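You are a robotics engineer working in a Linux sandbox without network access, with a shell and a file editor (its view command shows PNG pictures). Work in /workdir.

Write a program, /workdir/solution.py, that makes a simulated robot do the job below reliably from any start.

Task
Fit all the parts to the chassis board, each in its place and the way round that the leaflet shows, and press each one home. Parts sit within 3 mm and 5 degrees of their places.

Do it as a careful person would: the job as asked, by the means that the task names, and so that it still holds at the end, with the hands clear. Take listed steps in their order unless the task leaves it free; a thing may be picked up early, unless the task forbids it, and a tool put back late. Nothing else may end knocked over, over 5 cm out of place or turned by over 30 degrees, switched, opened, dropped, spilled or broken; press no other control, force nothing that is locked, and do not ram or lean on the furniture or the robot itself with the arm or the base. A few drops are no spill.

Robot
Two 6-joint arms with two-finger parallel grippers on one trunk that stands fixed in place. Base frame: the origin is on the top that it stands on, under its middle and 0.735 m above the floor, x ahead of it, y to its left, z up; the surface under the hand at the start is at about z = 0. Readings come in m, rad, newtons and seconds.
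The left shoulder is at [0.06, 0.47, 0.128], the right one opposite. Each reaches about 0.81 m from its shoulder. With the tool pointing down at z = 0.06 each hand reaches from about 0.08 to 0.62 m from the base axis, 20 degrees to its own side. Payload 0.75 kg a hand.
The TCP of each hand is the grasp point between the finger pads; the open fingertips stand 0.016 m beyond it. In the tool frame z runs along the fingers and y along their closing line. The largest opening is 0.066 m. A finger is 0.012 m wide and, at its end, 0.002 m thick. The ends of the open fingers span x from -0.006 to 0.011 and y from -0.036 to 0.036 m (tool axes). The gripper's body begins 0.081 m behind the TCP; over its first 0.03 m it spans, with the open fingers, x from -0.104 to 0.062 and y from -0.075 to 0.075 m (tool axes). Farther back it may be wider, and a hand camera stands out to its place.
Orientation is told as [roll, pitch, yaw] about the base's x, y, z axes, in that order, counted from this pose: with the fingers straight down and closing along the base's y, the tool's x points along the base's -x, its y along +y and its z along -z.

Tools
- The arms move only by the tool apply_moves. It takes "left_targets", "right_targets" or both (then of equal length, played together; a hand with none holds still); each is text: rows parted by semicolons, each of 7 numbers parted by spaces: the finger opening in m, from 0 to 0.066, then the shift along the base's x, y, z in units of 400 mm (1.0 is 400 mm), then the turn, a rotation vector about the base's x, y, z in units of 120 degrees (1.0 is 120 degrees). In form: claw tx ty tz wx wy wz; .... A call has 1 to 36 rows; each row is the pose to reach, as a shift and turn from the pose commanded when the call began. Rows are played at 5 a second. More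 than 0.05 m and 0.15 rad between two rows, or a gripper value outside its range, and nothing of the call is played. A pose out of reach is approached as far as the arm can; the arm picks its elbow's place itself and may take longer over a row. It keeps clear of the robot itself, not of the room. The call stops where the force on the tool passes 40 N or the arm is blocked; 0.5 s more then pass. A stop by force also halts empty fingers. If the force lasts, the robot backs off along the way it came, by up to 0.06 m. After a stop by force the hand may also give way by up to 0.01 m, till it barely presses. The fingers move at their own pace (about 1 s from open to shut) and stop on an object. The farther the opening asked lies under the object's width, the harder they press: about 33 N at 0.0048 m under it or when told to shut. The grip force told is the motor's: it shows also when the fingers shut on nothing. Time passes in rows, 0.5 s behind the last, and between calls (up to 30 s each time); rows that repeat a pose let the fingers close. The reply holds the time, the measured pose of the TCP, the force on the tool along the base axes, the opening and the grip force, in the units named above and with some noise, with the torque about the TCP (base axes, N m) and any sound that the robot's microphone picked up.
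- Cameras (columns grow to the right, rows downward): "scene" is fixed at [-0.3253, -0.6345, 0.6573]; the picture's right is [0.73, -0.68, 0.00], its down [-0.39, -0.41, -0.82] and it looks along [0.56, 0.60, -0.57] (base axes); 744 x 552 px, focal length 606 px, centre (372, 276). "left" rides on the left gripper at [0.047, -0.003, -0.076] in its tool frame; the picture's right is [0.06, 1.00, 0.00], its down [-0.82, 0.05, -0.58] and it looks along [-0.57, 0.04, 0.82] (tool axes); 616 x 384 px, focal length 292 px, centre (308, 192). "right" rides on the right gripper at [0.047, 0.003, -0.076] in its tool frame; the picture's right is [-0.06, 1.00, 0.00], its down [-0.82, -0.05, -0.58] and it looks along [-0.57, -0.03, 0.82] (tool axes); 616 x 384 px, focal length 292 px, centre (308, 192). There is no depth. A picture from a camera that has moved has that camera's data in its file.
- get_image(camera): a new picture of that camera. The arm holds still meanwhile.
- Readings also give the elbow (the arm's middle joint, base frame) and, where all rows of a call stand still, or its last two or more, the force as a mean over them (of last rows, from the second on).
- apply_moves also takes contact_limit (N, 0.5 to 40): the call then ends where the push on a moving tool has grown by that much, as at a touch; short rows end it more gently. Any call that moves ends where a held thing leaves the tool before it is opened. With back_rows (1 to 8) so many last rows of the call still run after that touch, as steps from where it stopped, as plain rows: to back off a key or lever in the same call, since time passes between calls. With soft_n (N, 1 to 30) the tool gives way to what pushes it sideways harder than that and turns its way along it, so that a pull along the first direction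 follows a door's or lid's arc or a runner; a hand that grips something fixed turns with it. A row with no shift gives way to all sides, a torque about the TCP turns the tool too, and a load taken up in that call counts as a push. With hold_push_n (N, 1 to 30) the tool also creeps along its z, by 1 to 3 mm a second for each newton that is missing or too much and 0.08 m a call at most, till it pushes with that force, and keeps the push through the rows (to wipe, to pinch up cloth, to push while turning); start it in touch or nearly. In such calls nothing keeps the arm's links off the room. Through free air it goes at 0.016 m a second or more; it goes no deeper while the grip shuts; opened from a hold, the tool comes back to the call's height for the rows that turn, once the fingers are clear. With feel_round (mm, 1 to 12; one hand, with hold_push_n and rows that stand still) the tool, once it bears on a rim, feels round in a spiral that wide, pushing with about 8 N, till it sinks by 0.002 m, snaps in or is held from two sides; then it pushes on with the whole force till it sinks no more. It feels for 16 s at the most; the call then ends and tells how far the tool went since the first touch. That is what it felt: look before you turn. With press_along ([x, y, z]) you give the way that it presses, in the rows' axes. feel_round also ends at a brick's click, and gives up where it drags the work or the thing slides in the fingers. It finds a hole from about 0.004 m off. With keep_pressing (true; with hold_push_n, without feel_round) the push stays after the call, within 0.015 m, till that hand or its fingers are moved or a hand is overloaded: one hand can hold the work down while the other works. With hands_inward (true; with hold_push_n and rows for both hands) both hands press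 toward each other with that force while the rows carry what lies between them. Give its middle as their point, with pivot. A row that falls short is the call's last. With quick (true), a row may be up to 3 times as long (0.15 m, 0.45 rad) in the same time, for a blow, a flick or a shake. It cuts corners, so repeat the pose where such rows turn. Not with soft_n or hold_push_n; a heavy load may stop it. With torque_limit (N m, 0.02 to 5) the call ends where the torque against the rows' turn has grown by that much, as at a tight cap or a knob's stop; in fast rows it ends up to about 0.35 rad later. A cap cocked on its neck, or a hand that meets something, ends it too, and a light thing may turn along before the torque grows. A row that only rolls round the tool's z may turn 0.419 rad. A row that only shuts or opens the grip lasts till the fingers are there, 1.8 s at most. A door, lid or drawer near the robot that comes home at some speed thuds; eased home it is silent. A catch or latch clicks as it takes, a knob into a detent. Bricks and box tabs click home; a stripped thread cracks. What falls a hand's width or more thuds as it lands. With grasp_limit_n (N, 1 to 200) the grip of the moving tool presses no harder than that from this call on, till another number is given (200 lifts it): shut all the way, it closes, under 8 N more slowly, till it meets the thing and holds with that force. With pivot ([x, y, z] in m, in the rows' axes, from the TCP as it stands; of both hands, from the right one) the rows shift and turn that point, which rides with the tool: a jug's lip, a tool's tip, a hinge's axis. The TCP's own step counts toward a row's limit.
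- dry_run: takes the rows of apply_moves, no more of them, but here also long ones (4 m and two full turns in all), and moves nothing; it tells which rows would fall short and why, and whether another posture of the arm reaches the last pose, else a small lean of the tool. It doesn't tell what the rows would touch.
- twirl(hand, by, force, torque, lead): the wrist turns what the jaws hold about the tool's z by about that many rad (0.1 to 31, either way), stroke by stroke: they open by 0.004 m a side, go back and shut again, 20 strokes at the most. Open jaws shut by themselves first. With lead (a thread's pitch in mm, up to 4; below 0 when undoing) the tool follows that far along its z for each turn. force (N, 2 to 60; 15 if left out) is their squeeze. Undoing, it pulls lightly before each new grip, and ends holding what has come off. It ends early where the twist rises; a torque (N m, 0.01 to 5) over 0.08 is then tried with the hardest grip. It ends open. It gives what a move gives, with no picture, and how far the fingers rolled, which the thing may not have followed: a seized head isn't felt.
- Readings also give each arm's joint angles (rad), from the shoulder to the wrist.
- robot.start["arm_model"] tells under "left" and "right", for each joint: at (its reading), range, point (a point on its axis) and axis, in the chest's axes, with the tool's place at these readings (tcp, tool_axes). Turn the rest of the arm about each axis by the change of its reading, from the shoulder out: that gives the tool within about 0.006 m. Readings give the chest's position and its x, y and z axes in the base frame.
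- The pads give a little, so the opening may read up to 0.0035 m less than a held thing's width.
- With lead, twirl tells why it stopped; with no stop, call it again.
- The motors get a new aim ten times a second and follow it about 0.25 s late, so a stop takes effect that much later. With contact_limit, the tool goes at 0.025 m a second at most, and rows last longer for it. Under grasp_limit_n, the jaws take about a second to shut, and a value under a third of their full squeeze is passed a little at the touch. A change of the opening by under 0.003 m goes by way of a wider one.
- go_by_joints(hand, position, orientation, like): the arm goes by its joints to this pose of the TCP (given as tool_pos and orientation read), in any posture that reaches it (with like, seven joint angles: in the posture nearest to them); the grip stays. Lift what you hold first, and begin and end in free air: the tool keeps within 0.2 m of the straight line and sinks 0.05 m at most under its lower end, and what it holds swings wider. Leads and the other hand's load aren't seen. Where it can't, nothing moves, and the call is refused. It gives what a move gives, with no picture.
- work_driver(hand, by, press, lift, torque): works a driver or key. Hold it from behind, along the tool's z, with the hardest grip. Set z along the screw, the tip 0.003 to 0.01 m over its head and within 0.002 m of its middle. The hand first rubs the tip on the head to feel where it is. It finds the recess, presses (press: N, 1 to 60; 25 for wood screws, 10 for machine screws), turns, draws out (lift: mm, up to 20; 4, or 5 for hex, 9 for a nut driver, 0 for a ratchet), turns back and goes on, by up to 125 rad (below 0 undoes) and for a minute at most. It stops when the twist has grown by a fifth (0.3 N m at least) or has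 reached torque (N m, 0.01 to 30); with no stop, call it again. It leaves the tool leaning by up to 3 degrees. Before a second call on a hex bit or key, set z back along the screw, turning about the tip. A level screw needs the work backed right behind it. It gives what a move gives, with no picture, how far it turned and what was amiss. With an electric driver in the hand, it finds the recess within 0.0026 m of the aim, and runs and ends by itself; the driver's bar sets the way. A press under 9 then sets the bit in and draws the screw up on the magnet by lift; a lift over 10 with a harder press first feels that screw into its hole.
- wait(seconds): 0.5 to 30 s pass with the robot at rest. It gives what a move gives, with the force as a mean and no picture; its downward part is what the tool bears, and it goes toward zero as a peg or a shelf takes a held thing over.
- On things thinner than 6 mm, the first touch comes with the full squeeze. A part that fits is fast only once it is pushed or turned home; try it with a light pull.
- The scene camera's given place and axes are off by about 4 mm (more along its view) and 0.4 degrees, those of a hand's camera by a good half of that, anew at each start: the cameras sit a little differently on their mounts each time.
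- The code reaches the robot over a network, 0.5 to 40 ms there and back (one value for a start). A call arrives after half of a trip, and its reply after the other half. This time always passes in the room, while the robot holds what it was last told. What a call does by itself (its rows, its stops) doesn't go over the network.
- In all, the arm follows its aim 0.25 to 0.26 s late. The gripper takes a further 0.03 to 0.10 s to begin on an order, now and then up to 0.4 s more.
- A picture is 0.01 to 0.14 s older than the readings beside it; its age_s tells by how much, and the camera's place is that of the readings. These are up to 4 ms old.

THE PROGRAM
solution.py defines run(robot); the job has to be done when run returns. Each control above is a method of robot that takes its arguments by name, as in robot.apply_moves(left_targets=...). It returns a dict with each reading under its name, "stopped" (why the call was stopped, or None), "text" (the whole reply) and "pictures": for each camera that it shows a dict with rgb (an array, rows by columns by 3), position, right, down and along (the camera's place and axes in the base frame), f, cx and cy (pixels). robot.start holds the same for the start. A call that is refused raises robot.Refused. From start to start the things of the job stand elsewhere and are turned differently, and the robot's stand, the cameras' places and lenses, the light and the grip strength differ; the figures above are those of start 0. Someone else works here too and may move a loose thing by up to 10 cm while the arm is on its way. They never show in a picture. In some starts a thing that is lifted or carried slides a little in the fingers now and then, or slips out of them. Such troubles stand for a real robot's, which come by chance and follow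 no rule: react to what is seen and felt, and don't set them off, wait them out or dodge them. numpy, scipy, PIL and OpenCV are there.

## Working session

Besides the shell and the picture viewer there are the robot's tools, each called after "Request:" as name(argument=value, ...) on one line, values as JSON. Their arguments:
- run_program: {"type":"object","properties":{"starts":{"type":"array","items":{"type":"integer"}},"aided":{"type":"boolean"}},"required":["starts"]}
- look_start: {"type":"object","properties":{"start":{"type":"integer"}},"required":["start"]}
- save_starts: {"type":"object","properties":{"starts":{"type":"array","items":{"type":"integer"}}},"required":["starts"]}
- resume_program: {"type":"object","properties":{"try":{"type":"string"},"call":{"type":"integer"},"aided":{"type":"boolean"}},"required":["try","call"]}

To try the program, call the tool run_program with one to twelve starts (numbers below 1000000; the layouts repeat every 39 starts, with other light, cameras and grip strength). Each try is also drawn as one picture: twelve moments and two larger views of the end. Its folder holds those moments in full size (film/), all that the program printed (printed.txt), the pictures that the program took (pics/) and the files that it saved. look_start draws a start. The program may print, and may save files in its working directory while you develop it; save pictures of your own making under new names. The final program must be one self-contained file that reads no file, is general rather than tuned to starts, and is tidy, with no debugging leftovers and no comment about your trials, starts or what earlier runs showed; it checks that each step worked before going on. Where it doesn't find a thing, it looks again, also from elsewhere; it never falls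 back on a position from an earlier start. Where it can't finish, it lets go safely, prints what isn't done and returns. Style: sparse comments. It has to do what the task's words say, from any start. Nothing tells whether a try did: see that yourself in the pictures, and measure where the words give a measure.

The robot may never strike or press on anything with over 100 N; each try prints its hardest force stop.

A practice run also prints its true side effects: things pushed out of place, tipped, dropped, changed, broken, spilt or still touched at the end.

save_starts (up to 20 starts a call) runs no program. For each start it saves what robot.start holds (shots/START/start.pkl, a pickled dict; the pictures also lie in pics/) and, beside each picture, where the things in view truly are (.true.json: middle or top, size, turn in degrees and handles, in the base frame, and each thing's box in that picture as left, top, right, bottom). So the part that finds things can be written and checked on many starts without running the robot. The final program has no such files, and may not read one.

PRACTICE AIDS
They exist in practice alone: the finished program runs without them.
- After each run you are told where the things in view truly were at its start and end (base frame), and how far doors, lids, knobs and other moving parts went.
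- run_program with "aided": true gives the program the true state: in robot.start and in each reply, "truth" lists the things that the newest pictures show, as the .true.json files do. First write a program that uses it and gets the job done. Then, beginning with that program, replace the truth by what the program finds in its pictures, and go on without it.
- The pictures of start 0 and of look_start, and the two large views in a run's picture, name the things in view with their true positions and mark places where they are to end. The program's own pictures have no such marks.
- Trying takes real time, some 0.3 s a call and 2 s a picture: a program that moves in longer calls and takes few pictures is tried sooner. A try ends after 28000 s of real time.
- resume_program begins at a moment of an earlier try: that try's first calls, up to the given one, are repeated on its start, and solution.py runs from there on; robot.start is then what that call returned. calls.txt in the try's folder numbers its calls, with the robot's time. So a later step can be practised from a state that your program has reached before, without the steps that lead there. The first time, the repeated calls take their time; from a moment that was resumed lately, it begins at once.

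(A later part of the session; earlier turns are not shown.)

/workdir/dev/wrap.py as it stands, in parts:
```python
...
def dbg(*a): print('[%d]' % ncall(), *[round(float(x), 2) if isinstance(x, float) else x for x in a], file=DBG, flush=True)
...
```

Request:
run_program(starts=[41,52,53,64,43,69,70,71,73,75,76,55])

```text
start 41: the program ran to its end; ended at 4218 s after 1974 calls; force stops 0; side effects: none; picture: runs/018_start41/film.png
truly, at the start (base frame, m): chassis board middle [0.305, 0.03, 0.027], turned -90.0 degrees; green module card middle [0.412, 0.31, 0.043], turned -90.0 degrees; red module card middle [0.33, -0.18, 0.043], turned -90.0 degrees; blue module card middle [0.248, 0.38, 0.043], turned -90.0 degrees; yellow module card middle [0.412, -0.18, 0.043], turned -90.0 degrees; flyback transformer middle [0.177, 0.21, 0.028], turned 164.0 degrees; silver heat sink middle [0.189, -0.31, 0.021], turned -140.0 degrees; yellow transformer middle [0.382, -0.397, 0.019], turned -106.0 degrees; gold heat sink middle [0.464, 0.356, 0.022], turned -137.0 degrees; tuner can middle [0.408, 0.24, 0.04], turned -90.0 degrees; large blue capacitor middle [0.505, -0.236, 0.012], turned 78.0 degrees; small brown capacitor middle [0.18, 0.479, 0.01], turned -173.0 degrees; delay line middle [0.19, 0.323, 0.016], turned 7.0 degrees; long chip middle [0.316, -0.408, 0.007], turned -37.0 degrees; mains choke middle [0.479, -0.042, 0.014], turned -89.0 degrees; fuse carrier middle [0.471, 0.448, 0.011], turned -113.0 degrees
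truly, at the end (base frame, m): chassis board middle [0.305, 0.03, 0.027], turned -90.0 degrees; green module card middle [0.379, 0.126, 0.063], turned -90.0 degrees; red module card middle [0.379, 0.062, 0.063], turned -90.0 degrees; blue module card middle [0.379, -0.001, 0.064], turned -90.0 degrees; yellow module card middle [0.379, -0.066, 0.063], turned -90.0 degrees; flyback transformer middle [0.326, 0.13, 0.061], turned -90.0 degrees; silver heat sink middle [0.327, 0.077, 0.055], turned -90.0 degrees; yellow transformer middle [0.327, 0.025, 0.051], turned 90.0 degrees; gold heat sink middle [0.327, -0.024, 0.054], turned -90.0 degrees; tuner can middle [0.309, -0.078, 0.06], turned -90.0 degrees; large blue capacitor middle [0.273, 0.134, 0.053], turned -90.0 degrees; small brown capacitor middle [0.147, 0.542, 0.01], turned 58.0 degrees; delay line middle [0.275, 0.039, 0.049], turned -90.0 degrees; long chip middle [0.275, -0.021, 0.045], turned -90.0 degrees; mains choke middle [0.231, 0.134, 0.046], turned 90.0 degrees; fuse carrier middle [0.231, 0.088, 0.049], turned 89.0 degrees
green card: it has slid in the fingers
yellow card: it has slid in the fingers
flyback transformer: it has slid in the fingers
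yellow transformer: it slipped out of the fingers
yellow transformer: it slipped out of the fingers
yellow transformer: the fingers did not get hold of it
yellow transformer: the fingers did not get hold of it
tuner: it has slid in the fingers
blue capacitor: it would not go home
brown capacitor: the fingers did not get hold of it
brown capacitor: it is no longer where it was
brown capacitor: it is nowhere to be seen
brown capacitor: it is nowhere to be seen
relay: it would not go home
The job takes too long.
Not fitted: brown capacitor, relay, thermistor, short chip
real 5100 in calls 4547, calls 1974 pics 666 sim 4218

start 52: the program ran to its end; ended at 2892 s after 1426 calls; force stops 0; side effects: none; picture: runs/018_start52/film.png
truly, at the start (base frame, m): chassis board middle [0.305, -0.07, 0.027], turned -90.0 degrees; green module card middle [0.412, 0.21, 0.043], turned -90.0 degrees; red module card middle [0.33, -0.28, 0.043], turned -90.0 degrees; blue module card middle [0.248, 0.28, 0.043], turned -90.0 degrees; yellow module card middle [0.412, -0.28, 0.043], turned -90.0 degrees; flyback transformer middle [0.444, 0.344, 0.021], turned 133.0 degrees; silver heat sink middle [0.41, -0.493, 0.009], turned -68.0 degrees; yellow transformer middle [0.457, -0.508, 0.017], turned 30.0 degrees; tuner can middle [0.466, 0.08, 0.019], turned 1.0 degrees; large blue capacitor middle [0.181, -0.266, 0.023], turned 89.0 degrees; small brown capacitor middle [0.19, 0.184, 0.021], turned -169.0 degrees; delay line middle [0.206, 0.37, 0.005], turned 135.0 degrees; long chip middle [0.51, -0.321, 0.007], turned -5.0 degrees; mains choke middle [0.448, -0.143, 0.019], turned 162.0 degrees; fuse carrier middle [0.446, 0.0, 0.022], turned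 75.0 degrees; blue relay middle [0.46, -0.408, 0.023], turned -93.0 degrees
truly, at the end (base frame, m): chassis board middle [0.305, -0.07, 0.027], turned -90.0 degrees; green module card middle [0.379, 0.027, 0.065], turned -90.0 degrees; red module card middle [0.379, -0.038, 0.063], turned -90.0 degrees; blue module card middle [0.379, -0.102, 0.063], turned -90.0 degrees; yellow module card middle [0.379, -0.166, 0.063], turned -90.0 degrees; flyback transformer middle [0.326, 0.03, 0.061], turned -90.0 degrees; silver heat sink middle [0.327, -0.025, 0.055], turned -90.0 degrees; yellow transformer middle [0.327, -0.074, 0.05], turned 90.0 degrees; gold heat sink middle [0.327, -0.124, 0.054], turned -90.0 degrees; tuner can middle [0.309, -0.178, 0.06], turned -90.0 degrees; large blue capacitor middle [0.273, 0.033, 0.053], turned -90.0 degrees; small brown capacitor middle [0.273, -0.012, 0.048], turned -90.0 degrees; delay line middle [0.275, -0.06, 0.048], turned 90.0 degrees; long chip middle [0.275, -0.122, 0.045], turned -90.0 degrees; mains choke middle [0.231, 0.034, 0.046], turned 90.0 degrees; fuse carrier middle [0.231, -0.012, 0.049], turned 90.0 degrees
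green card: it would not go home
blue card: the fingers did not get hold of it
blue card: it has slid in the fingers
yellow card: it has slid in the fingers
yellow card: it has slid in the fingers
blue capacitor: it has slid in the fingers
All parts are fitted.
real 3982 in calls 3634, calls 1426 pics 401 sim 2892

start 53: the program ran to its end; ended at 2749 s after 1352 calls; force stops 0; side effects: none; picture: runs/018_start53/film.png
truly, at the start (base frame, m): chassis board middle [0.305, -0.07, 0.027], turned -90.0 degrees; green module card middle [0.412, 0.21, 0.043], turned -90.0 degrees; red module card middle [0.33, -0.28, 0.043], turned -90.0 degrees; blue module card middle [0.248, 0.28, 0.043], turned -90.0 degrees; yellow module card middle [0.412, -0.28, 0.043], turned -90.0 degrees; flyback transformer middle [0.184, 0.254, 0.042], turned 19.0 degrees; silver heat sink middle [0.304, -0.477, 0.018], turned -4.0 degrees; yellow transformer middle [0.511, -0.339, 0.017], turned -16.0 degrees; gold heat sink middle [0.295, 0.403, 0.009], turned 10.0 degrees; tuner can middle [0.461, 0.039, 0.034], turned -177.0 degrees; large blue capacitor middle [0.412, -0.405, 0.04], turned -49.0 degrees; small brown capacitor middle [0.35, 0.342, 0.011], turned -4.0 degrees; delay line middle [0.355, 0.38, 0.005], turned 155.0 degrees; long chip middle [0.187, -0.285, 0.018], turned 110.0 degrees; mains choke middle [0.438, -0.186, 0.019], turned -68.0 degrees; fuse carrier middle [0.5, 0.233, 0.006], turned 101.0 degrees
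truly, at the end (base frame, m): chassis board middle [0.305, -0.07, 0.027], turned -90.0 degrees; green module card middle [0.379, 0.026, 0.064], turned -90.0 degrees; red module card middle [0.379, -0.038, 0.063], turned -90.0 degrees; blue module card middle [0.379, -0.102, 0.063], turned -90.0 degrees; yellow module card middle [0.379, -0.166, 0.063], turned -90.0 degrees; flyback transformer middle [0.326, 0.03, 0.061], turned -90.0 degrees; silver heat sink middle [0.327, -0.024, 0.054], turned -90.0 degrees; yellow transformer middle [0.327, -0.074, 0.05], turned -90.0 degrees; gold heat sink middle [0.327, -0.124, 0.054], turned -90.0 degrees; tuner can middle [0.309, -0.178, 0.06], turned -90.0 degrees; small brown capacitor middle [0.273, -0.012, 0.048], turned -90.0 degrees; delay line middle [0.275, -0.06, 0.048], turned 90.0 degrees; long chip middle [0.275, -0.122, 0.045], turned -91.0 degrees; fuse carrier middle [0.231, -0.012, 0.049], turned -90.0 degrees; blue relay middle [0.231, -0.058, 0.045], turned 90.0 degrees; white thermistor middle [0.231, -0.1, 0.044], turned 90.0 degrees
blue capacitor: it sticks in the foam
blue capacitor: the fingers did not get hold of it
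All parts are fitted.
real 3564 in calls 3191, calls 1352 pics 389 sim 2749

start 64: the program ran to its end; ended at 4224 s after 2083 calls; force stops 1, the hardest at 40 N; side effects: none; picture: runs/018_start64/film.png
truly, at the start (base frame, m): chassis board middle [0.376, 0.022, 0.027], turned 1.0 degrees; green module card middle [0.462, 0.26, 0.043], turned -90.0 degrees; red module card middle [0.38, -0.23, 0.043], turned -90.0 degrees; blue module card middle [0.298, 0.33, 0.043], turned -90.0 degrees; yellow module card middle [0.462, -0.23, 0.043], turned -90.0 degrees; flyback transformer middle [0.225, 0.314, 0.037], turned -155.0 degrees; silver heat sink middle [0.556, -0.309, 0.009], turned -51.0 degrees; yellow transformer middle [0.513, -0.446, 0.014], turned 25.0 degrees; gold heat sink middle [0.361, 0.135, 0.028], turned 1.0 degrees; tuner can middle [0.223, 0.18, 0.021], turned 180.0 degrees; large blue capacitor middle [0.306, -0.44, 0.012], turned -95.0 degrees; small brown capacitor middle [0.561, 0.322, 0.01], turned -78.0 degrees; delay line middle [0.32, 0.396, 0.017], turned -176.0 degrees; long chip middle [0.459, -0.132, 0.018], turned 68.0 degrees; mains choke middle [0.205, -0.41, 0.012], turned 58.0 degrees; fuse carrier middle [0.467, 0.422, 0.011], turned 81.0 degrees
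truly, at the end (base frame, m): chassis board middle [0.377, 0.022, 0.027], turned 1.0 degrees; green module card middle [0.279, 0.095, 0.063], turned 1.0 degrees; red module card middle [0.343, 0.096, 0.063], turned 2.0 degrees; blue module card middle [0.408, 0.096, 0.064], turned 1.0 degrees; yellow module card middle [0.472, 0.098, 0.063], turned 1.0 degrees; flyback transformer middle [0.277, 0.041, 0.061], turned 1.0 degrees; silver heat sink middle [0.33, 0.043, 0.054], turned 1.0 degrees; yellow transformer middle [0.381, 0.044, 0.05], turned 1.0 degrees; gold heat sink middle [0.43, 0.045, 0.054], turned 1.0 degrees; tuner can middle [0.485, 0.028, 0.06], turned 1.0 degrees; large blue capacitor middle [0.274, -0.012, 0.053], turned 1.0 degrees; small brown capacitor middle [0.319, -0.011, 0.048], turned 1.0 degrees; delay line middle [0.367, -0.008, 0.048], turned 1.0 degrees; long chip middle [0.43, -0.007, 0.045], turned 1.0 degrees; mains choke middle [0.274, -0.054, 0.046], turned 1.0 degrees; fuse carrier middle [0.32, -0.053, 0.049], turned -179.0 degrees
red card: it has slid in the fingers
gold heat sink: it slipped out of the fingers
blue capacitor: the fingers did not get hold of it
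brown capacitor: it has slid in the fingers
brown capacitor: it has slid in the fingers
brown capacitor: it has slid in the fingers
short chip: there is no free way for the arm
short chip: it is no longer where it was
The job takes too long.
Not fitted: short chip
real 5328 in calls 4856, calls 2083 pics 578 sim 4224

start 43: the program ran to its end; ended at 2657 s after 1302 calls; force stops 0; side effects: none; picture: runs/018_start43/film.png
truly, at the start (base frame, m): chassis board middle [0.355, 0.03, 0.027], turned -90.0 degrees; green module card middle [0.462, 0.31, 0.043], turned -90.0 degrees; red module card middle [0.38, -0.18, 0.043], turned -90.0 degrees; blue module card middle [0.298, 0.38, 0.043], turned -90.0 degrees; yellow module card middle [0.462, -0.18, 0.043], turned -90.0 degrees; flyback transformer middle [0.576, 0.35, 0.02], turned 18.0 degrees; silver heat sink middle [0.527, -0.306, 0.017], turned 0.0 degrees; yellow transformer middle [0.555, -0.301, 0.018], turned 1.0 degrees; gold heat sink middle [0.47, 0.441, 0.014], turned -6.0 degrees; tuner can middle [0.458, 0.24, 0.04], turned -90.0 degrees; large blue capacitor middle [0.367, -0.388, 0.013], turned 10.0 degrees; small brown capacitor middle [0.224, 0.469, 0.01], turned 166.0 degrees; delay line middle [0.493, 0.186, 0.016], turned -91.0 degrees; long chip middle [0.404, -0.418, 0.007], turned 30.0 degrees; mains choke middle [0.51, -0.079, 0.019], turned 28.0 degrees; fuse carrier middle [0.237, 0.239, 0.022], turned 148.0 degrees
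truly, at the end (base frame, m): chassis board middle [0.355, 0.03, 0.027], turned -90.0 degrees; green module card middle [0.429, 0.125, 0.064], turned -90.0 degrees; red module card middle [0.429, 0.062, 0.063], turned -90.0 degrees; blue module card middle [0.429, -0.002, 0.063], turned -90.0 degrees; yellow module card middle [0.429, -0.066, 0.063], turned -90.0 degrees; flyback transformer middle [0.376, 0.13, 0.062], turned -90.0 degrees; silver heat sink middle [0.377, 0.077, 0.055], turned -90.0 degrees; yellow transformer middle [0.377, 0.025, 0.051], turned 90.0 degrees; gold heat sink middle [0.377, -0.025, 0.055], turned -90.0 degrees; tuner can middle [0.359, -0.078, 0.061], turned -90.0 degrees; large blue capacitor middle [0.323, 0.134, 0.053], turned -90.0 degrees; small brown capacitor middle [0.323, 0.087, 0.048], turned -90.0 degrees; delay line middle [0.325, 0.04, 0.048], turned -90.0 degrees; long chip middle [0.325, -0.022, 0.045], turned -90.0 degrees; mains choke middle [0.281, 0.134, 0.046], turned 90.0 degrees; fuse carrier middle [0.281, 0.088, 0.049], turned 90.0 degrees
green card: it has slid in the fingers
green card: it has slid in the fingers
flyback transformer: it slipped out of the fingers
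brown capacitor: the fingers did not get hold of it
brown capacitor: the fingers did not get hold of it
brown capacitor: the fingers did not get hold of it
brown capacitor: the fingers did not get hold of it
All parts are fitted.
real 3325 in calls 3007, calls 1302 pics 361 sim 2657

start 69: the program ran to its end; ended at 2712 s after 1309 calls; force stops 0; side effects: none; picture: runs/018_start69/film.png
truly, at the start (base frame, m): chassis board middle [0.355, 0.03, 0.027], turned -90.0 degrees; green module card middle [0.462, 0.31, 0.043], turned -90.0 degrees; red module card middle [0.38, -0.18, 0.043], turned -90.0 degrees; blue module card middle [0.298, 0.38, 0.043], turned -90.0 degrees; yellow module card middle [0.462, -0.18, 0.043], turned -90.0 degrees; flyback transformer middle [0.466, 0.452, 0.022], turned 13.0 degrees; silver heat sink middle [0.491, -0.064, 0.02], turned -171.0 degrees; yellow transformer middle [0.342, -0.394, 0.017], turned -61.0 degrees; gold heat sink middle [0.539, 0.316, 0.01], turned 73.0 degrees; tuner can middle [0.285, 0.466, 0.023], turned -99.0 degrees; large blue capacitor middle [0.192, -0.218, 0.022], turned -138.0 degrees; small brown capacitor middle [0.349, 0.444, 0.014], turned 172.0 degrees; delay line middle [0.57, 0.278, 0.005], turned -176.0 degrees; long chip middle [0.298, -0.18, 0.025], turned -90.0 degrees; mains choke middle [0.187, -0.331, 0.008], turned -87.0 degrees; fuse carrier middle [0.54, 0.387, 0.011], turned -54.0 degrees
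truly, at the end (base frame, m): chassis board middle [0.355, 0.03, 0.027], turned -90.0 degrees; green module card middle [0.429, 0.126, 0.063], turned -90.0 degrees; red module card middle [0.429, 0.061, 0.064], turned -90.0 degrees; blue module card middle [0.429, -0.002, 0.064], turned -89.0 degrees; yellow module card middle [0.429, -0.066, 0.063], turned -90.0 degrees; flyback transformer middle [0.376, 0.13, 0.062], turned -90.0 degrees; silver heat sink middle [0.377, 0.076, 0.054], turned -90.0 degrees; yellow transformer middle [0.377, 0.026, 0.05], turned -90.0 degrees; gold heat sink middle [0.377, -0.024, 0.054], turned -90.0 degrees; tuner can middle [0.359, -0.078, 0.06], turned -90.0 degrees; large blue capacitor middle [0.323, 0.134, 0.053], turned -90.0 degrees; small brown capacitor middle [0.323, 0.088, 0.048], turned -90.0 degrees; delay line middle [0.325, 0.04, 0.048], turned 90.0 degrees; long chip middle [0.298, -0.18, 0.025], turned -90.0 degrees; mains choke middle [0.281, 0.134, 0.046], turned -90.0 degrees; fuse carrier middle [0.281, 0.088, 0.049], turned 90.0 degrees
long chip: no hand can get at it
long chip: no hand can get at it
mains choke: it is no longer where it was
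mains choke: it is no longer where it was
long chip: no hand can get at it
Not fitted: long chip
real 3600 in calls 3190, calls 1309 pics 402 sim 2712

start 70: the program ran to its end; ended at 2751 s after 1335 calls; force stops 0; side effects: none; picture: runs/018_start70/film.png
truly, at the start (base frame, m): chassis board middle [0.355, 0.03, 0.027], turned -90.0 degrees; green module card middle [0.462, 0.31, 0.043], turned -90.0 degrees; red module card middle [0.38, -0.18, 0.043], turned -90.0 degrees; blue module card middle [0.298, 0.38, 0.043], turned -90.0 degrees; yellow module card middle [0.462, -0.18, 0.043], turned -90.0 degrees; flyback transformer middle [0.289, 0.482, 0.018], turned -95.0 degrees; silver heat sink middle [0.418, -0.389, 0.014], turned -85.0 degrees; yellow transformer middle [0.333, -0.389, 0.018], turned 91.0 degrees; gold heat sink middle [0.537, 0.298, 0.014], turned 80.0 degrees; tuner can middle [0.233, 0.334, 0.034], turned -10.0 degrees; large blue capacitor middle [0.494, -0.394, 0.017], turned -179.0 degrees; small brown capacitor middle [0.192, 0.385, 0.01], turned 108.0 degrees; delay line middle [0.401, 0.42, 0.028], turned 180.0 degrees; long chip middle [0.239, -0.312, 0.018], turned 124.0 degrees; mains choke middle [0.558, -0.219, 0.012], turned 173.0 degrees; fuse carrier middle [0.532, 0.446, 0.006], turned -173.0 degrees
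truly, at the end (base frame, m): chassis board middle [0.355, 0.03, 0.027], turned -90.0 degrees; green module card middle [0.429, 0.125, 0.063], turned -90.0 degrees; red module card middle [0.429, 0.061, 0.064], turned -90.0 degrees; blue module card middle [0.429, -0.003, 0.063], turned -90.0 degrees; yellow module card middle [0.429, -0.066, 0.063], turned -90.0 degrees; flyback transformer middle [0.376, 0.13, 0.062], turned -90.0 degrees; silver heat sink middle [0.377, 0.076, 0.054], turned -90.0 degrees; yellow transformer middle [0.377, 0.026, 0.05], turned -90.0 degrees; gold heat sink middle [0.377, -0.024, 0.054], turned -90.0 degrees; tuner can middle [0.359, -0.078, 0.061], turned -90.0 degrees; large blue capacitor middle [0.323, 0.133, 0.053], turned -90.0 degrees; small brown capacitor middle [0.323, 0.088, 0.048], turned -90.0 degrees; delay line middle [0.325, 0.039, 0.048], turned -90.0 degrees; long chip middle [0.325, -0.022, 0.045], turned -90.0 degrees; mains choke middle [0.281, 0.134, 0.046], turned 90.0 degrees; fuse carrier middle [0.281, 0.088, 0.049], turned 90.0 degrees
blue capacitor: the fingers did not get hold of it
brown capacitor: the fingers did not get hold of it
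brown capacitor: it has slid in the fingers
brown capacitor: it has slid in the fingers
brown capacitor: it has slid in the fingers
brown capacitor: it has slid in the fingers
All parts are fitted.
real 3711 in calls 3336, calls 1335 pics 384 sim 2751

start 71: the program ran to its end; ended at 2988 s after 1457 calls; force stops 0; side effects: none; picture: runs/018_start71/film.png
truly, at the start (base frame, m): chassis board middle [0.355, 0.03, 0.027], turned -90.0 degrees; green module card middle [0.462, 0.31, 0.043], turned -90.0 degrees; red module card middle [0.38, -0.18, 0.043], turned -90.0 degrees; blue module card middle [0.298, 0.38, 0.043], turned -90.0 degrees; yellow module card middle [0.462, -0.18, 0.043], turned -90.0 degrees; flyback transformer middle [0.531, 0.309, 0.025], turned -91.0 degrees; silver heat sink middle [0.466, -0.38, 0.015], turned 51.0 degrees; yellow transformer middle [0.577, -0.319, 0.019], turned -84.0 degrees; gold heat sink middle [0.243, 0.334, 0.022], turned -128.0 degrees; tuner can middle [0.458, 0.24, 0.04], turned -90.0 degrees; large blue capacitor middle [0.537, -0.407, 0.013], turned 101.0 degrees; small brown capacitor middle [0.532, 0.361, 0.011], turned 93.0 degrees; delay line middle [0.197, 0.44, 0.005], turned 74.0 degrees; long chip middle [0.206, -0.08, 0.014], turned 36.0 degrees; mains choke middle [0.304, -0.414, 0.008], turned 98.0 degrees; fuse carrier middle [0.552, 0.416, 0.006], turned -95.0 degrees
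truly, at the end (base frame, m): chassis board middle [0.355, 0.03, 0.027], turned -90.0 degrees; green module card middle [0.429, 0.126, 0.063], turned -90.0 degrees; red module card middle [0.43, 0.062, 0.064], turned -90.0 degrees; blue module card middle [0.429, -0.002, 0.064], turned -90.0 degrees; yellow module card middle [0.429, -0.066, 0.063], turned -90.0 degrees; flyback transformer middle [0.376, 0.13, 0.062], turned -90.0 degrees; silver heat sink middle [0.377, 0.077, 0.055], turned -90.0 degrees; yellow transformer middle [0.377, 0.026, 0.05], turned 90.0 degrees; gold heat sink middle [0.377, -0.024, 0.054], turned -90.0 degrees; tuner can middle [0.359, -0.078, 0.061], turned -90.0 degrees; large blue capacitor middle [0.323, 0.133, 0.053], turned -90.0 degrees; small brown capacitor middle [0.323, 0.088, 0.048], turned -90.0 degrees; delay line middle [0.325, 0.04, 0.048], turned -90.0 degrees; long chip middle [0.325, -0.022, 0.045], turned -90.0 degrees; mains choke middle [0.281, 0.134, 0.046], turned -90.0 degrees; fuse carrier middle [0.281, 0.088, 0.049], turned -90.0 degrees
yellow card: it has slid in the fingers
yellow card: it would not go home
brown capacitor: it has slid in the fingers
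brown capacitor: it has slid in the fingers
brown capacitor: it has slid in the fingers
brown capacitor: it has slid in the fingers
All parts are fitted.
real 3947 in calls 3574, calls 1457 pics 417 sim 2988

start 73: the program ran to its end; ended at 4209 s after 2066 calls; force stops 0; side effects: none; picture: runs/018_start73/film.png
truly, at the start (base frame, m): chassis board middle [0.355, -0.07, 0.027], turned -90.0 degrees; green module card middle [0.462, 0.21, 0.043], turned -90.0 degrees; red module card middle [0.38, -0.28, 0.043], turned -90.0 degrees; blue module card middle [0.298, 0.28, 0.043], turned -90.0 degrees; yellow module card middle [0.462, -0.28, 0.043], turned -90.0 degrees; flyback transformer middle [0.47, 0.39, 0.017], turned 17.0 degrees; yellow transformer middle [0.555, -0.443, 0.014], turned 69.0 degrees; gold heat sink middle [0.548, 0.203, 0.009], turned 14.0 degrees; tuner can middle [0.577, 0.288, 0.008], turned 65.0 degrees; large blue capacitor middle [0.183, -0.186, 0.012], turned -88.0 degrees; small brown capacitor middle [0.233, 0.092, 0.021], turned 116.0 degrees; delay line middle [0.24, 0.367, 0.005], turned -175.0 degrees; long chip middle [0.448, -0.48, 0.014], turned 152.0 degrees; mains choke middle [0.186, -0.491, 0.012], turned 34.0 degrees; fuse carrier middle [0.243, 0.146, 0.017], turned 26.0 degrees; blue relay middle [0.207, -0.415, 0.01], turned -116.0 degrees
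truly, at the end (base frame, m): chassis board middle [0.355, -0.07, 0.027], turned -90.0 degrees; green module card middle [0.429, 0.026, 0.064], turned -90.0 degrees; red module card middle [0.429, -0.038, 0.063], turned -90.0 degrees; blue module card middle [0.429, -0.102, 0.064], turned -90.0 degrees; yellow module card middle [0.429, -0.166, 0.063], turned -90.0 degrees; flyback transformer middle [0.376, 0.03, 0.061], turned -90.0 degrees; silver heat sink middle [0.377, -0.024, 0.054], turned -90.0 degrees; yellow transformer middle [0.377, -0.074, 0.05], turned -90.0 degrees; gold heat sink middle [0.377, -0.124, 0.054], turned -90.0 degrees; tuner can middle [0.359, -0.178, 0.06], turned -90.0 degrees; large blue capacitor middle [0.323, 0.033, 0.053], turned -90.0 degrees; small brown capacitor middle [0.323, -0.012, 0.048], turned -90.0 degrees; delay line middle [0.325, -0.06, 0.048], turned -90.0 degrees; long chip middle [0.325, -0.122, 0.045], turned -90.0 degrees; mains choke middle [0.186, -0.491, 0.012], turned 34.0 degrees; fuse carrier middle [0.281, -0.013, 0.049], turned 90.0 degrees
flyback transformer: it would not go home
yellow transformer: it would not go home
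brown capacitor: the fingers did not get hold of it
brown capacitor: the fingers did not get hold of it
mains choke: the fingers did not get hold of it
mains choke: the fingers did not get hold of it
mains choke: the fingers did not get hold of it
mains choke: the fingers did not get hold of it
mains choke: the fingers did not get hold of it
mains choke: the fingers did not get hold of it
mains choke: the fingers did not get hold of it
mains choke: the fingers did not get hold of it
mains choke: the fingers did not get hold of it
mains choke: the fingers did not get hold of it
mains choke: the fingers did not get hold of it
mains choke: the fingers did not get hold of it
mains choke: the fingers did not get hold of it
mains choke: the fingers did not get hold of it
mains choke: the fingers did not get hold of it
mains choke: the fingers did not get hold of it
fuse carrier: the fingers did not get hold of it
thermistor: the fingers did not get hold of it
thermistor: the fingers did not get hold of it
thermistor: the fingers did not get hold of it
mains choke: the fingers did not get hold of it
mains choke: the fingers did not get hold of it
mains choke: the fingers did not get hold of it
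mains choke: the fingers did not get hold of it
mains choke: the fingers did not get hold of it
mains choke: the fingers did not get hold of it
mains choke: the fingers did not get hold of it
mains choke: the fingers did not get hold of it
mains choke: the fingers did not get hold of it
mains choke: the fingers did not get hold of it
mains choke: the fingers did not get hold of it
mains choke: the fingers did not get hold of it
mains choke: the fingers did not get hold of it
mains choke: the fingers did not get hold of it
mains choke: the fingers did not get hold of it
mains choke: the fingers did not get hold of it
mains choke: the fingers did not get hold of it
The job takes too long.
Not fitted: mains choke
real 4917 in calls 4423, calls 2066 pics 571 sim 4209

start 75: the program ran to its end; ended at 2975 s after 1451 calls; force stops 0; side effects: none; picture: runs/018_start75/film.png
truly, at the start (base frame, m): chassis board middle [0.305, 0.08, 0.027], turned -90.0 degrees; green module card middle [0.412, 0.36, 0.043], turned -90.0 degrees; red module card middle [0.33, -0.13, 0.043], turned -90.0 degrees; blue module card middle [0.248, 0.43, 0.043], turned -90.0 degrees; yellow module card middle [0.412, -0.13, 0.043], turned -90.0 degrees; flyback transformer middle [0.146, 0.318, 0.022], turned 77.0 degrees; silver heat sink middle [0.478, -0.216, 0.015], turned -90.0 degrees; yellow transformer middle [0.52, -0.291, 0.017], turned -25.0 degrees; gold heat sink middle [0.248, 0.29, 0.04], turned -90.0 degrees; tuner can middle [0.355, 0.514, 0.023], turned -156.0 degrees; large blue capacitor middle [0.33, -0.2, 0.039], turned -90.0 degrees; small brown capacitor middle [0.508, 0.396, 0.01], turned 135.0 degrees; long chip middle [0.148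, -0.267, 0.008], turned 93.0 degrees; mains choke middle [0.488, -0.27, 0.008], turned -159.0 degrees; fuse carrier middle [0.467, 0.331, 0.022], turned -11.0 degrees; blue relay middle [0.239, -0.342, 0.01], turned -31.0 degrees
truly, at the end (base frame, m): chassis board middle [0.305, 0.08, 0.027], turned -90.0 degrees; green module card middle [0.379, 0.176, 0.063], turned -90.0 degrees; red module card middle [0.379, 0.112, 0.063], turned -90.0 degrees; blue module card middle [0.379, 0.048, 0.064], turned -90.0 degrees; yellow module card middle [0.379, -0.016, 0.064], turned -90.0 degrees; flyback transformer middle [0.326, 0.18, 0.061], turned -90.0 degrees; silver heat sink middle [0.327, 0.126, 0.054], turned -90.0 degrees; yellow transformer middle [0.327, 0.076, 0.05], turned 90.0 degrees; gold heat sink middle [0.327, 0.026, 0.054], turned -90.0 degrees; tuner can middle [0.309, -0.028, 0.06], turned -90.0 degrees; large blue capacitor middle [0.273, 0.185, 0.054], turned -90.0 degrees; small brown capacitor middle [0.273, 0.137, 0.048], turned -90.0 degrees; delay line middle [0.275, 0.089, 0.049], turned -90.0 degrees; long chip middle [0.275, 0.028, 0.045], turned -90.0 degrees; mains choke middle [0.231, 0.183, 0.046], turned 90.0 degrees; fuse carrier middle [0.231, 0.137, 0.049], turned -91.0 degrees
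blue card: it would not go home
yellow transformer: the fingers did not get hold of it
yellow transformer: the fingers did not get hold of it
brown capacitor: the fingers did not get hold of it
brown capacitor: it has slid in the fingers
delay line: the fingers did not get hold of it
delay line: the fingers did not get hold of it
All parts are fitted.
real 3849 in calls 3433, calls 1451 pics 420 sim 2975

start 76: the program ran to its end; ended at 3709 s after 1782 calls; force stops 0; side effects: none; picture: runs/018_start76/film.png
truly, at the start (base frame, m): chassis board middle [0.355, 0.03, 0.027], turned -90.0 degrees; green module card middle [0.462, 0.31, 0.043], turned -90.0 degrees; red module card middle [0.38, -0.18, 0.043], turned -90.0 degrees; blue module card middle [0.298, 0.38, 0.043], turned -90.0 degrees; yellow module card middle [0.462, -0.18, 0.043], turned -90.0 degrees; flyback transformer middle [0.539, 0.314, 0.018], turned -154.0 degrees; silver heat sink middle [0.326, -0.129, 0.03], turned 0.0 degrees; yellow transformer middle [0.279, -0.412, 0.014], turned -176.0 degrees; gold heat sink middle [0.46, 0.441, 0.013], turned -84.0 degrees; tuner can middle [0.541, 0.454, 0.008], turned -140.0 degrees; large blue capacitor middle [0.361, -0.392, 0.012], turned 4.0 degrees; small brown capacitor middle [0.275, 0.475, 0.01], turned -21.0 degrees; delay line middle [0.219, 0.242, 0.016], turned 134.0 degrees; long chip middle [0.502, -0.114, 0.018], turned -93.0 degrees; mains choke middle [0.542, -0.2, 0.008], turned -176.0 degrees; white thermistor middle [0.558, -0.309, 0.009], turned -11.0 degrees
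truly, at the end (base frame, m): chassis board middle [0.355, 0.03, 0.027], turned -90.0 degrees; green module card middle [0.429, 0.126, 0.063], turned -90.0 degrees; red module card middle [0.429, 0.062, 0.063], turned -90.0 degrees; blue module card middle [0.429, -0.002, 0.064], turned -91.0 degrees; yellow module card middle [0.429, -0.066, 0.064], turned -90.0 degrees; flyback transformer middle [0.376, 0.13, 0.062], turned -90.0 degrees; silver heat sink middle [0.377, 0.076, 0.054], turned -90.0 degrees; yellow transformer middle [0.377, 0.026, 0.05], turned 90.0 degrees; gold heat sink middle [0.377, -0.025, 0.055], turned -90.0 degrees; tuner can middle [0.359, -0.078, 0.06], turned -90.0 degrees; large blue capacitor middle [0.323, 0.135, 0.053], turned -90.0 degrees; small brown capacitor middle [0.323, 0.088, 0.048], turned -90.0 degrees; delay line middle [0.325, 0.04, 0.049], turned 90.0 degrees; long chip middle [0.325, -0.022, 0.045], turned -90.0 degrees; mains choke middle [0.281, 0.134, 0.046], turned -90.0 degrees; fuse carrier middle [0.281, 0.088, 0.049], turned 91.0 degrees
brown capacitor: it has slid in the fingers
brown capacitor: it has slid in the fingers
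brown capacitor: it has slid in the fingers
brown capacitor: it has slid in the fingers
brown capacitor: it has slid in the fingers
brown capacitor: it has slid in the fingers
brown capacitor: it has slid in the fingers
brown capacitor: it has slid in the fingers
brown capacitor: it has slid in the fingers
brown capacitor: it has slid in the fingers
long chip: it has slid in the fingers
brown capacitor: the fingers did not get hold of it
relay: the fingers did not get hold of it
All parts are fitted.
real 4720 in calls 4260, calls 1782 pics 523 sim 3709

start 55: the program ran to its end; ended at 2679 s after 1329 calls; force stops 0; side effects: none; picture: runs/018_start55/film.png
truly, at the start (base frame, m): chassis board middle [0.355, 0.03, 0.027], turned -90.0 degrees; green module card middle [0.462, 0.31, 0.043], turned -90.0 degrees; red module card middle [0.38, -0.18, 0.043], turned -90.0 degrees; blue module card middle [0.298, 0.38, 0.043], turned -90.0 degrees; yellow module card middle [0.462, -0.18, 0.043], turned -90.0 degrees; flyback transformer middle [0.57, 0.3, 0.021], turned 156.0 degrees; silver heat sink middle [0.22, -0.077, 0.02], turned 71.0 degrees; yellow transformer middle [0.472, -0.411, 0.019], turned -87.0 degrees; gold heat sink middle [0.245, 0.29, 0.022], turned -38.0 degrees; tuner can middle [0.491, 0.172, 0.036], turned 12.0 degrees; large blue capacitor middle [0.188, -0.359, 0.012], turned -90.0 degrees; small brown capacitor middle [0.231, 0.369, 0.021], turned 180.0 degrees; delay line middle [0.389, 0.414, 0.034], turned 50.0 degrees; long chip middle [0.204, -0.234, 0.008], turned -88.0 degrees; mains choke middle [0.478, -0.088, 0.022], turned 41.0 degrees; fuse carrier middle [0.337, 0.475, 0.011], turned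 8.0 degrees
truly, at the end (base frame, m): chassis board middle [0.355, 0.03, 0.027], turned -90.0 degrees; green module card middle [0.429, 0.126, 0.063], turned -89.0 degrees; red module card middle [0.429, 0.061, 0.064], turned -90.0 degrees; blue module card middle [0.429, -0.002, 0.063], turned -90.0 degrees; yellow module card middle [0.429, -0.066, 0.063], turned -90.0 degrees; flyback transformer middle [0.376, 0.13, 0.062], turned -90.0 degrees; silver heat sink middle [0.377, 0.076, 0.054], turned -90.0 degrees; yellow transformer middle [0.377, 0.025, 0.051], turned -90.0 degrees; gold heat sink middle [0.377, -0.024, 0.054], turned -90.0 degrees; tuner can middle [0.359, -0.078, 0.061], turned -90.0 degrees; large blue capacitor middle [0.323, 0.134, 0.054], turned -90.0 degrees; small brown capacitor middle [0.323, 0.089, 0.049], turned -90.0 degrees; delay line middle [0.325, 0.04, 0.048], turned -90.0 degrees; long chip middle [0.325, -0.022, 0.045], turned -90.0 degrees; mains choke middle [0.281, 0.134, 0.046], turned 90.0 degrees; fuse carrier middle [0.281, 0.088, 0.049], turned 90.0 degrees
tuner: it slipped out of the fingers
blue capacitor: the fingers did not get hold of it
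delay line: it sticks in the foam
All parts are fitted.
real 3395 in calls 3062, calls 1329 pics 371 sim 2679
```

```bash
cd /workdir
g(){ cut -c1-${3:-220} runs/018_start$1/dbg.txt | awk "/=====/{p=0} /===== $2/{p=1} p"; }; g 73 mains | head -24; echo; g 41 brown | grep -v scan | head -40; echo; g 69 long | head
```

```text
[1097] ===== mains choke
[1106] LOCATED mains choke [ 190.53 -493.2    14.81] moved [ 0.04 -0.12  0.39] up [-0.81 -0.58  0.02] share 0.6 lead 5.01
[1106] pick None 40 pad None spare None
[1106] pick None 40 pad None spare None
[1106] pick None 40 pad None spare None
[1106] pick None 40 pad None spare None
[1106] askew 1 5.34 [-0.06  0.02 -0.01] 29.76 26.8 [-0.35  0.36 -0.86]
[1109] pre [-0.16  0.51 -0.17] 1.0 share 0.75 14.64
[1110]    reply {'right hand out of reach, approached as far as the arm can': "row 3 (row 3: the arm would meet the robot's body; short by 0.007 m and 0.0 rad)"}
[1111] not settled [] [ 6.04 -6.8  15.42]
[1111] width 35.9 for 26.8
[1113] SETBACK the fingers did not get hold of it
[1113] ===== mains choke
[1122] LOCATED mains choke [ 190.42 -493.14   14.51] moved [-0.11  0.06 -0.3 ] up [-0.82 -0.57 -0.01] share 0.58 lead 6.03
[1122] pick None 40 pad None spare None
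[1122] pick None 40 pad None spare None
[1122] pick None 40 pad None spare None
[1122] pick None 40 pad None spare None
[1122] askew 1 5.33 [ 0.01 -0.13  0.04] 29.1 26.8 [-0.34  0.51 -0.79]
[1126] pre [0.02 0.25 0.33] 0.95 share 0.55 15.53
[1127]    reply {'right hand out of reach, approached as far as the arm can': "row 3 (row 3: the arm would meet the robot's body; short by 0.005 m and 0.0 rad)"}
[1128] not settled [] [ 4.67 -6.72 11.86]
[1128] width 35.0 for 26.8
[1130] SETBACK the fingers did not get hold of it

[1139] ===== brown capacitor
[1147] LOCATED brown capacitor [177.05 478.96  10.14] moved [ 0.02 -0.13 -1.22] up [-0.1   0.99  0.03] share 0.76 lead 0.6
[1147] pick left 5.38 pad [-6.1   4.56 14.05] spare 14.0
[1150] pre [0.09 0.16 0.37] 0.45 share 0.86 11.06
[1151] settled 1 [0.73]
[1152] width 32.4 for 28.1
[1154] SETBACK the fingers did not get hold of it
[1154] ===== brown capacitor
[1161] LOCATED brown capacitor [176.49 481.87  10.16] moved [-0.56  2.91  0.02] up [-0.11  0.99  0.02] share 0.8 lead 0.94
[1161] pick left 6.9 pad [-6.1   4.56 14.05] spare 14.0
[1164] pre [ 0.51  0.16 -0.11] 0.09 share -0.53 11.36
[1165] SETBACK it is no longer where it was
[1165] ===== brown capacitor
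[1173] LOCATED brown capacitor [153.22 482.54   5.66] moved [-23.27   0.67  -4.51] up [0.6  0.19 0.78] share 0.06 lead 0.02
[1186] examine [156. 544.   5.] 0.6 
[1186]    sight [('brown capacitor', 0.82), ('thermistor', 0.41), ('short chip', 0.41)]
[1191] no route left [ 0.1  -0.22  0.74  0.19  1.62 -0.99] [ 1.58 -0.47  0.86 -0.21  1.6   0.21]
[1193] examine [140. 556.   5.] 0.52 
[1193]    sight [('brown capacitor', 0.8), ('thermistor', 0.37), ('short chip', 0.45)]
[1199] examine [156. 544.   5.] 0.22 
[1199]    sight [('brown capacitor', 0.78), ('thermistor', 0.42), ('short chip', 0.49)]
[1206] examine [260. 472.   5.] 0.16 
[1206]    sight [('thermistor', -0.67), ('fuse carrier', -0.58), ('relay', -0.63), ('brown capacitor', -0.46)]
[1210] no route left [ 0.06 -0.14  0.71  0.23  1.67 -0.48] [ 1.46 -0.28  0.76 -0.19  1.63  0.04]
[1212] examine [140. 556.   5.] 0.15 
[1212]    sight [('brown capacitor', 0.76), ('short chip', 0.52), ('thermistor', 0.48)]
[1264] examine [452. 240.  17.] 0.45 
[1264]    sight [('fuse carrier', 0.22), ('thermistor', 0.1), ('short chip', 0.02), ('brown capacitor', -0.01)]
[1271] examine [492. 220.   5.] 0.33 
[1271]    sight [('thermistor', 0.08), ('brown capacitor', -0.16), ('short chip', 0.09)]
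[1277] examine [448. 288.  17.] 0.3 
[1277]    sight [('fuse carrier', -0.07), ('short chip', 0.1), ('mains choke', -0.19), ('brown capacitor', -0.3)]
[1284] examine [336. 152.  44.] 0.41 
[1284]    sight [('fuse carrier', -0.09), ('short chip', 0.21), ('long chip', 0.15), ('brown capacitor', 0.16)]
[1292] examine [316. 152.  44.] 0.31 
[1292]    sight [('fuse carrier', -0.04), ('short chip', 0.16), ('mains choke', -0.04), ('brown capacitor', 0.19)]
[1300] examine [ 512.   -204.      5.01] 0.27 
[1300]    sight [('short chip', 0.35), ('long chip', 0.36), ('thermistor', 0.26), ('brown capacitor', 0.01)]
[1307] examine [ 488.   -172.      5.01] 0.29 
[1307]    sight [('mains choke', 0.12), ('brown capacitor', 0.14), ('thermistor', 0.37)]

[913] ===== long chip
[922] LOCATED long chip [448.75 -65.82  17.3 ] moved [-3.44 10.   -5.43] up [-0.22 -0.    0.97] share 0.41 lead 0.02
[922] pick None 40 pad None spare None
[922] pick None 40 pad None spare None
[922] pick None 40 pad None spare None
[922] pick None 40 pad None spare None
[922] askew 0 inf [-0.1   0.05 -0.27] 29.57 14.0 [-0.05 -0.97 -0.24]
[922] SETBACK no hand can get at it
[922] ===== long chip
[929] LOCATED long chip [449.18 -67.18  16.33] moved [ 0.44 -1.37 -0.97] up [-0.38  0.01  0.93] share 0.39 lead 0.04
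```

```bash
cd /workdir && cat > dev/g.sh <<'E'
# g.sh RUN_START part [width]
cut -c1-${3:-220} /workdir/runs/$1/dbg.txt | awk "/=====/{p=0} /===== $2/{p=1} p"
E
sh dev/g.sh 018_start64 short | grep -v "scan\|settled [0-9]\|sight" | head -50; grep -n "=====" runs/018_start64/dbg.txt | cut -d: -f2 | tr '\n' ' ' | sed 's/=====//g'; grep "40 N\|passed" runs/018_start64/dbg.txt | cut -c1-300
```

```text
[1419] ===== short chip
[1429] LOCATED short chip [245.6  408.73   9.94] moved [0.04 0.39 0.04] up [-0.01  0.09 -1.  ] share 0.47 lead 0.05
[1429] pick left 8.07 pad [ 0.    2.33 -4.59] spare 14.0
[1434] pre [ 0.45 -0.44 -0.23] 1.02 share 0.4 16.26
[1438] width 34.9 for 32.0
[1450] inspect left [0.04 1.   1.49] [-2.42 87.76 -3.59] share 0.63 lead 0.69 squint [-0.35 -0.45 -0.46] rest [0.19 0.27 0.89]
[1450] held cost [5.55] seat [inf] pad [-0.35  7.2   3.69] up [ 0.97 -0.03 -0.22] pass 454
[1450] meeting [ 0.33 -0.08  0.17] [-1.    0.46 -0.36 -0.42  0.88 -2.63] [0.79 0.04 0.26 0.55 0.76 0.52]
[1455] pre [0.68 0.65 0.04] 0.29 share 0.73 8.9
[1457] width 13.9 for 14.0
[1472] inspect right [-0.59 -0.2  -1.79] [-0.79 -0.15  0.77] share 0.38 lead 0.53 squint [-1.17  0.72  0.43] rest [0.58 0.39 0.34]
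[1472] held cost [0.34] seat [inf] pad [ 2.55 -0.94  4.86] up [-0.26 -0.02 -0.97] pass 960
[1472] meeting [ 0.36 -0.02  0.26] [ 0.6   0.74 -0.34  1.84  1.77  0.67] [-1.15  0.15  0.01  0.71  0.56  1.22]
[1477] pre [-0.16  0.01  0.21] 0.88 share 0.64 13.66
[1479] width 34.7 for 32.0
[1492] inspect left [ 1.78 -0.18 -0.45] [-0.25 -0.59 -0.28] share 0.55 lead 0.65 squint [-0.33 -0.52  0.23] rest [0.24 0.21 0.24]
[1492] held cost [0.47] seat [inf] pad [-0.33 -1.81 -3.9 ] up [-0.01 -0.    1.  ] pass 454
[1492] meeting [0.35 0.   0.22] [-1.23  0.16  0.3   1.63  0.63  0.32] [ 0.62  0.84 -0.52  1.65  1.76  0.59]
[1499] pre [-2.03  0.1  -1.71] 0.83 share 0.27 12.34
[1501] width 13.9 for 14.0
[1515] inspect right [-0.39  0.15 -2.97] [ 1.05 -0.04  0.45] share 0.38 lead 0.52 squint [-1.23  0.82  0.48] rest [0.54 0.27 0.67]
[1515] held cost [0.34] seat [inf] pad [ 2.19 -1.02  4.84] up [-0.27  0.02 -0.96] pass 960
[1515] meeting [ 0.31 -0.09  0.26] [0.54 0.29 0.48 1.98 1.62 1.05] [-1.08  0.27 -0.21 -0.4   0.57  1.68]
[1521] pre [-0.45  0.94  1.3 ] 0.46 share 0.64 14.2
[1523] width 34.7 for 32.0
[1536] inspect left [ 0.45 -0.13  0.08] [-0.86 -3.19 -1.38] share 0.57 lead 0.72 squint [-0.22 -0.55  0.88] rest [0.21 0.25 1.04]
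[1536] held cost [0.47] seat [inf] pad [-0.21 -0.69 -4.67] up [-0.06  0.01  1.  ] pass 454
[1536] meeting [ 0.28 -0.08  0.24] [-0.82  0.85 -0.49 -1.93  1.67 -2.58] [ 1.32 -0.2   0.46 -0.97  0.69 -2.11]
[1542] pre [ 1.17 -0.28 -0.06] 0.99 share 0.49 9.9
[1547] width 13.9 for 14.0
[1561] inspect right [-2.04  0.5  -1.35] [ 1.89 -0.98 -0.9 ] share 0.44 lead 0.6 squint [-1.25  0.76  0.32] rest [0.63 0.49 0.81]
[1561] held cost [0.34] seat [inf] pad [-0.75 -0.82  6.45] up [-0.24  0.03 -0.97] pass 960
[1561] meeting [ 0.34 -0.03  0.27] [ 0.6   0.65 -0.14  1.92  1.78  0.8 ] [-1.15  0.16 -0.09  0.47  0.64  1.28]
[1565] pre [-0.34  0.76  1.13] 1.11 share 0.66 14.45
[1570] width 34.9 for 32.0
[1583] inspect left [ 0.31 -1.12 -0.23] [-0.41 -7.41 -0.06] share 0.54 lead 0.8 squint [-0.09 -0.57  0.95] rest [0.13 0.31 0.8 ]
[1583] held cost [0.47] seat [inf] pad [-0.26 -0.79 -3.12] up [-0.13  0.01  0.99] pass 454
[1583] meeting [0.25 0.06 0.22] [-1.39 -0.19  0.59  1.28  0.59 -1.  ] [ 0.85  0.84 -0.45  1.74  1.73  2.11]
[1589] pre [ 0.16  0.98 -0.5 ] 0.64 share 0.04 9.57
[1593] width 14.0 for 14.0
[1605] inspect right [-2.96  0.33  0.46] [ 3.9  -0.53 -0.28] share 0.4 lead 0.56 squint [-1.3   0.85  0.27] rest [0.61 0.3  0.29]
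[1605] held cost [0.37] seat [inf] pad [-0.78 -1.04  7.44] up [-0.25  0.07 -0.97] pass 960
[1605] meeting [0.3  0.08 0.26] [ 1.3   0.22 -0.05 -0.88  0.56 -2.44] [-0.54  0.44  0.2  -1.82  1.78 -2.26]
[1612] pre [-1.36  2.07  2.19] 0.71 share 0.27 14.65
[1615] width 34.9 for 32.0
[1629] inspect left [-0.51 -0.32 -2.37] [ 0.58 -7.81  1.11] share 0.54 lead 0.62 squint [-0.12 -0.35  0.86] rest [0.09 0.44 2.15]
[1629] held cost [0.47] seat [inf] pad [-0.45  0.72 -2.22] up [-0.14 -0.01  0.99] pass 454
[1629] meeting [ 0.34 -0.09  0.27] [-1.12  0.32 -0.31  0.13  0.59  0.92] [0.47 0.44 0.15 1.83 1.76 1.42]
[1635] pre [0.2  0.8  0.66] 0.46 share 0.11 9.45
[1637] width 14.4 for 14.0
[264]  green card [299]  red card [422]  blue card [465]  yellow card [530]  flyback transformer [571]  silver heat sink [639]  yellow transformer [700]  gold heat sink [744]  gold heat sink [821]  tuner [895]  blue capacitor [912]  blue capacitor [977]  brown capacitor [1106]  delay line [1169]  long chip [1210]  mains choke [1271]  fuse carrier [1315]  relay [1381]  thermistor [1419]  short chip [740]    reply {'stopped': 'stopped in row 3 (left hand): the force on the tool passed its limit at 40 N (the readings are from after the stop) (hand on the other arm); the commanded pose is now the measured one'}
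```

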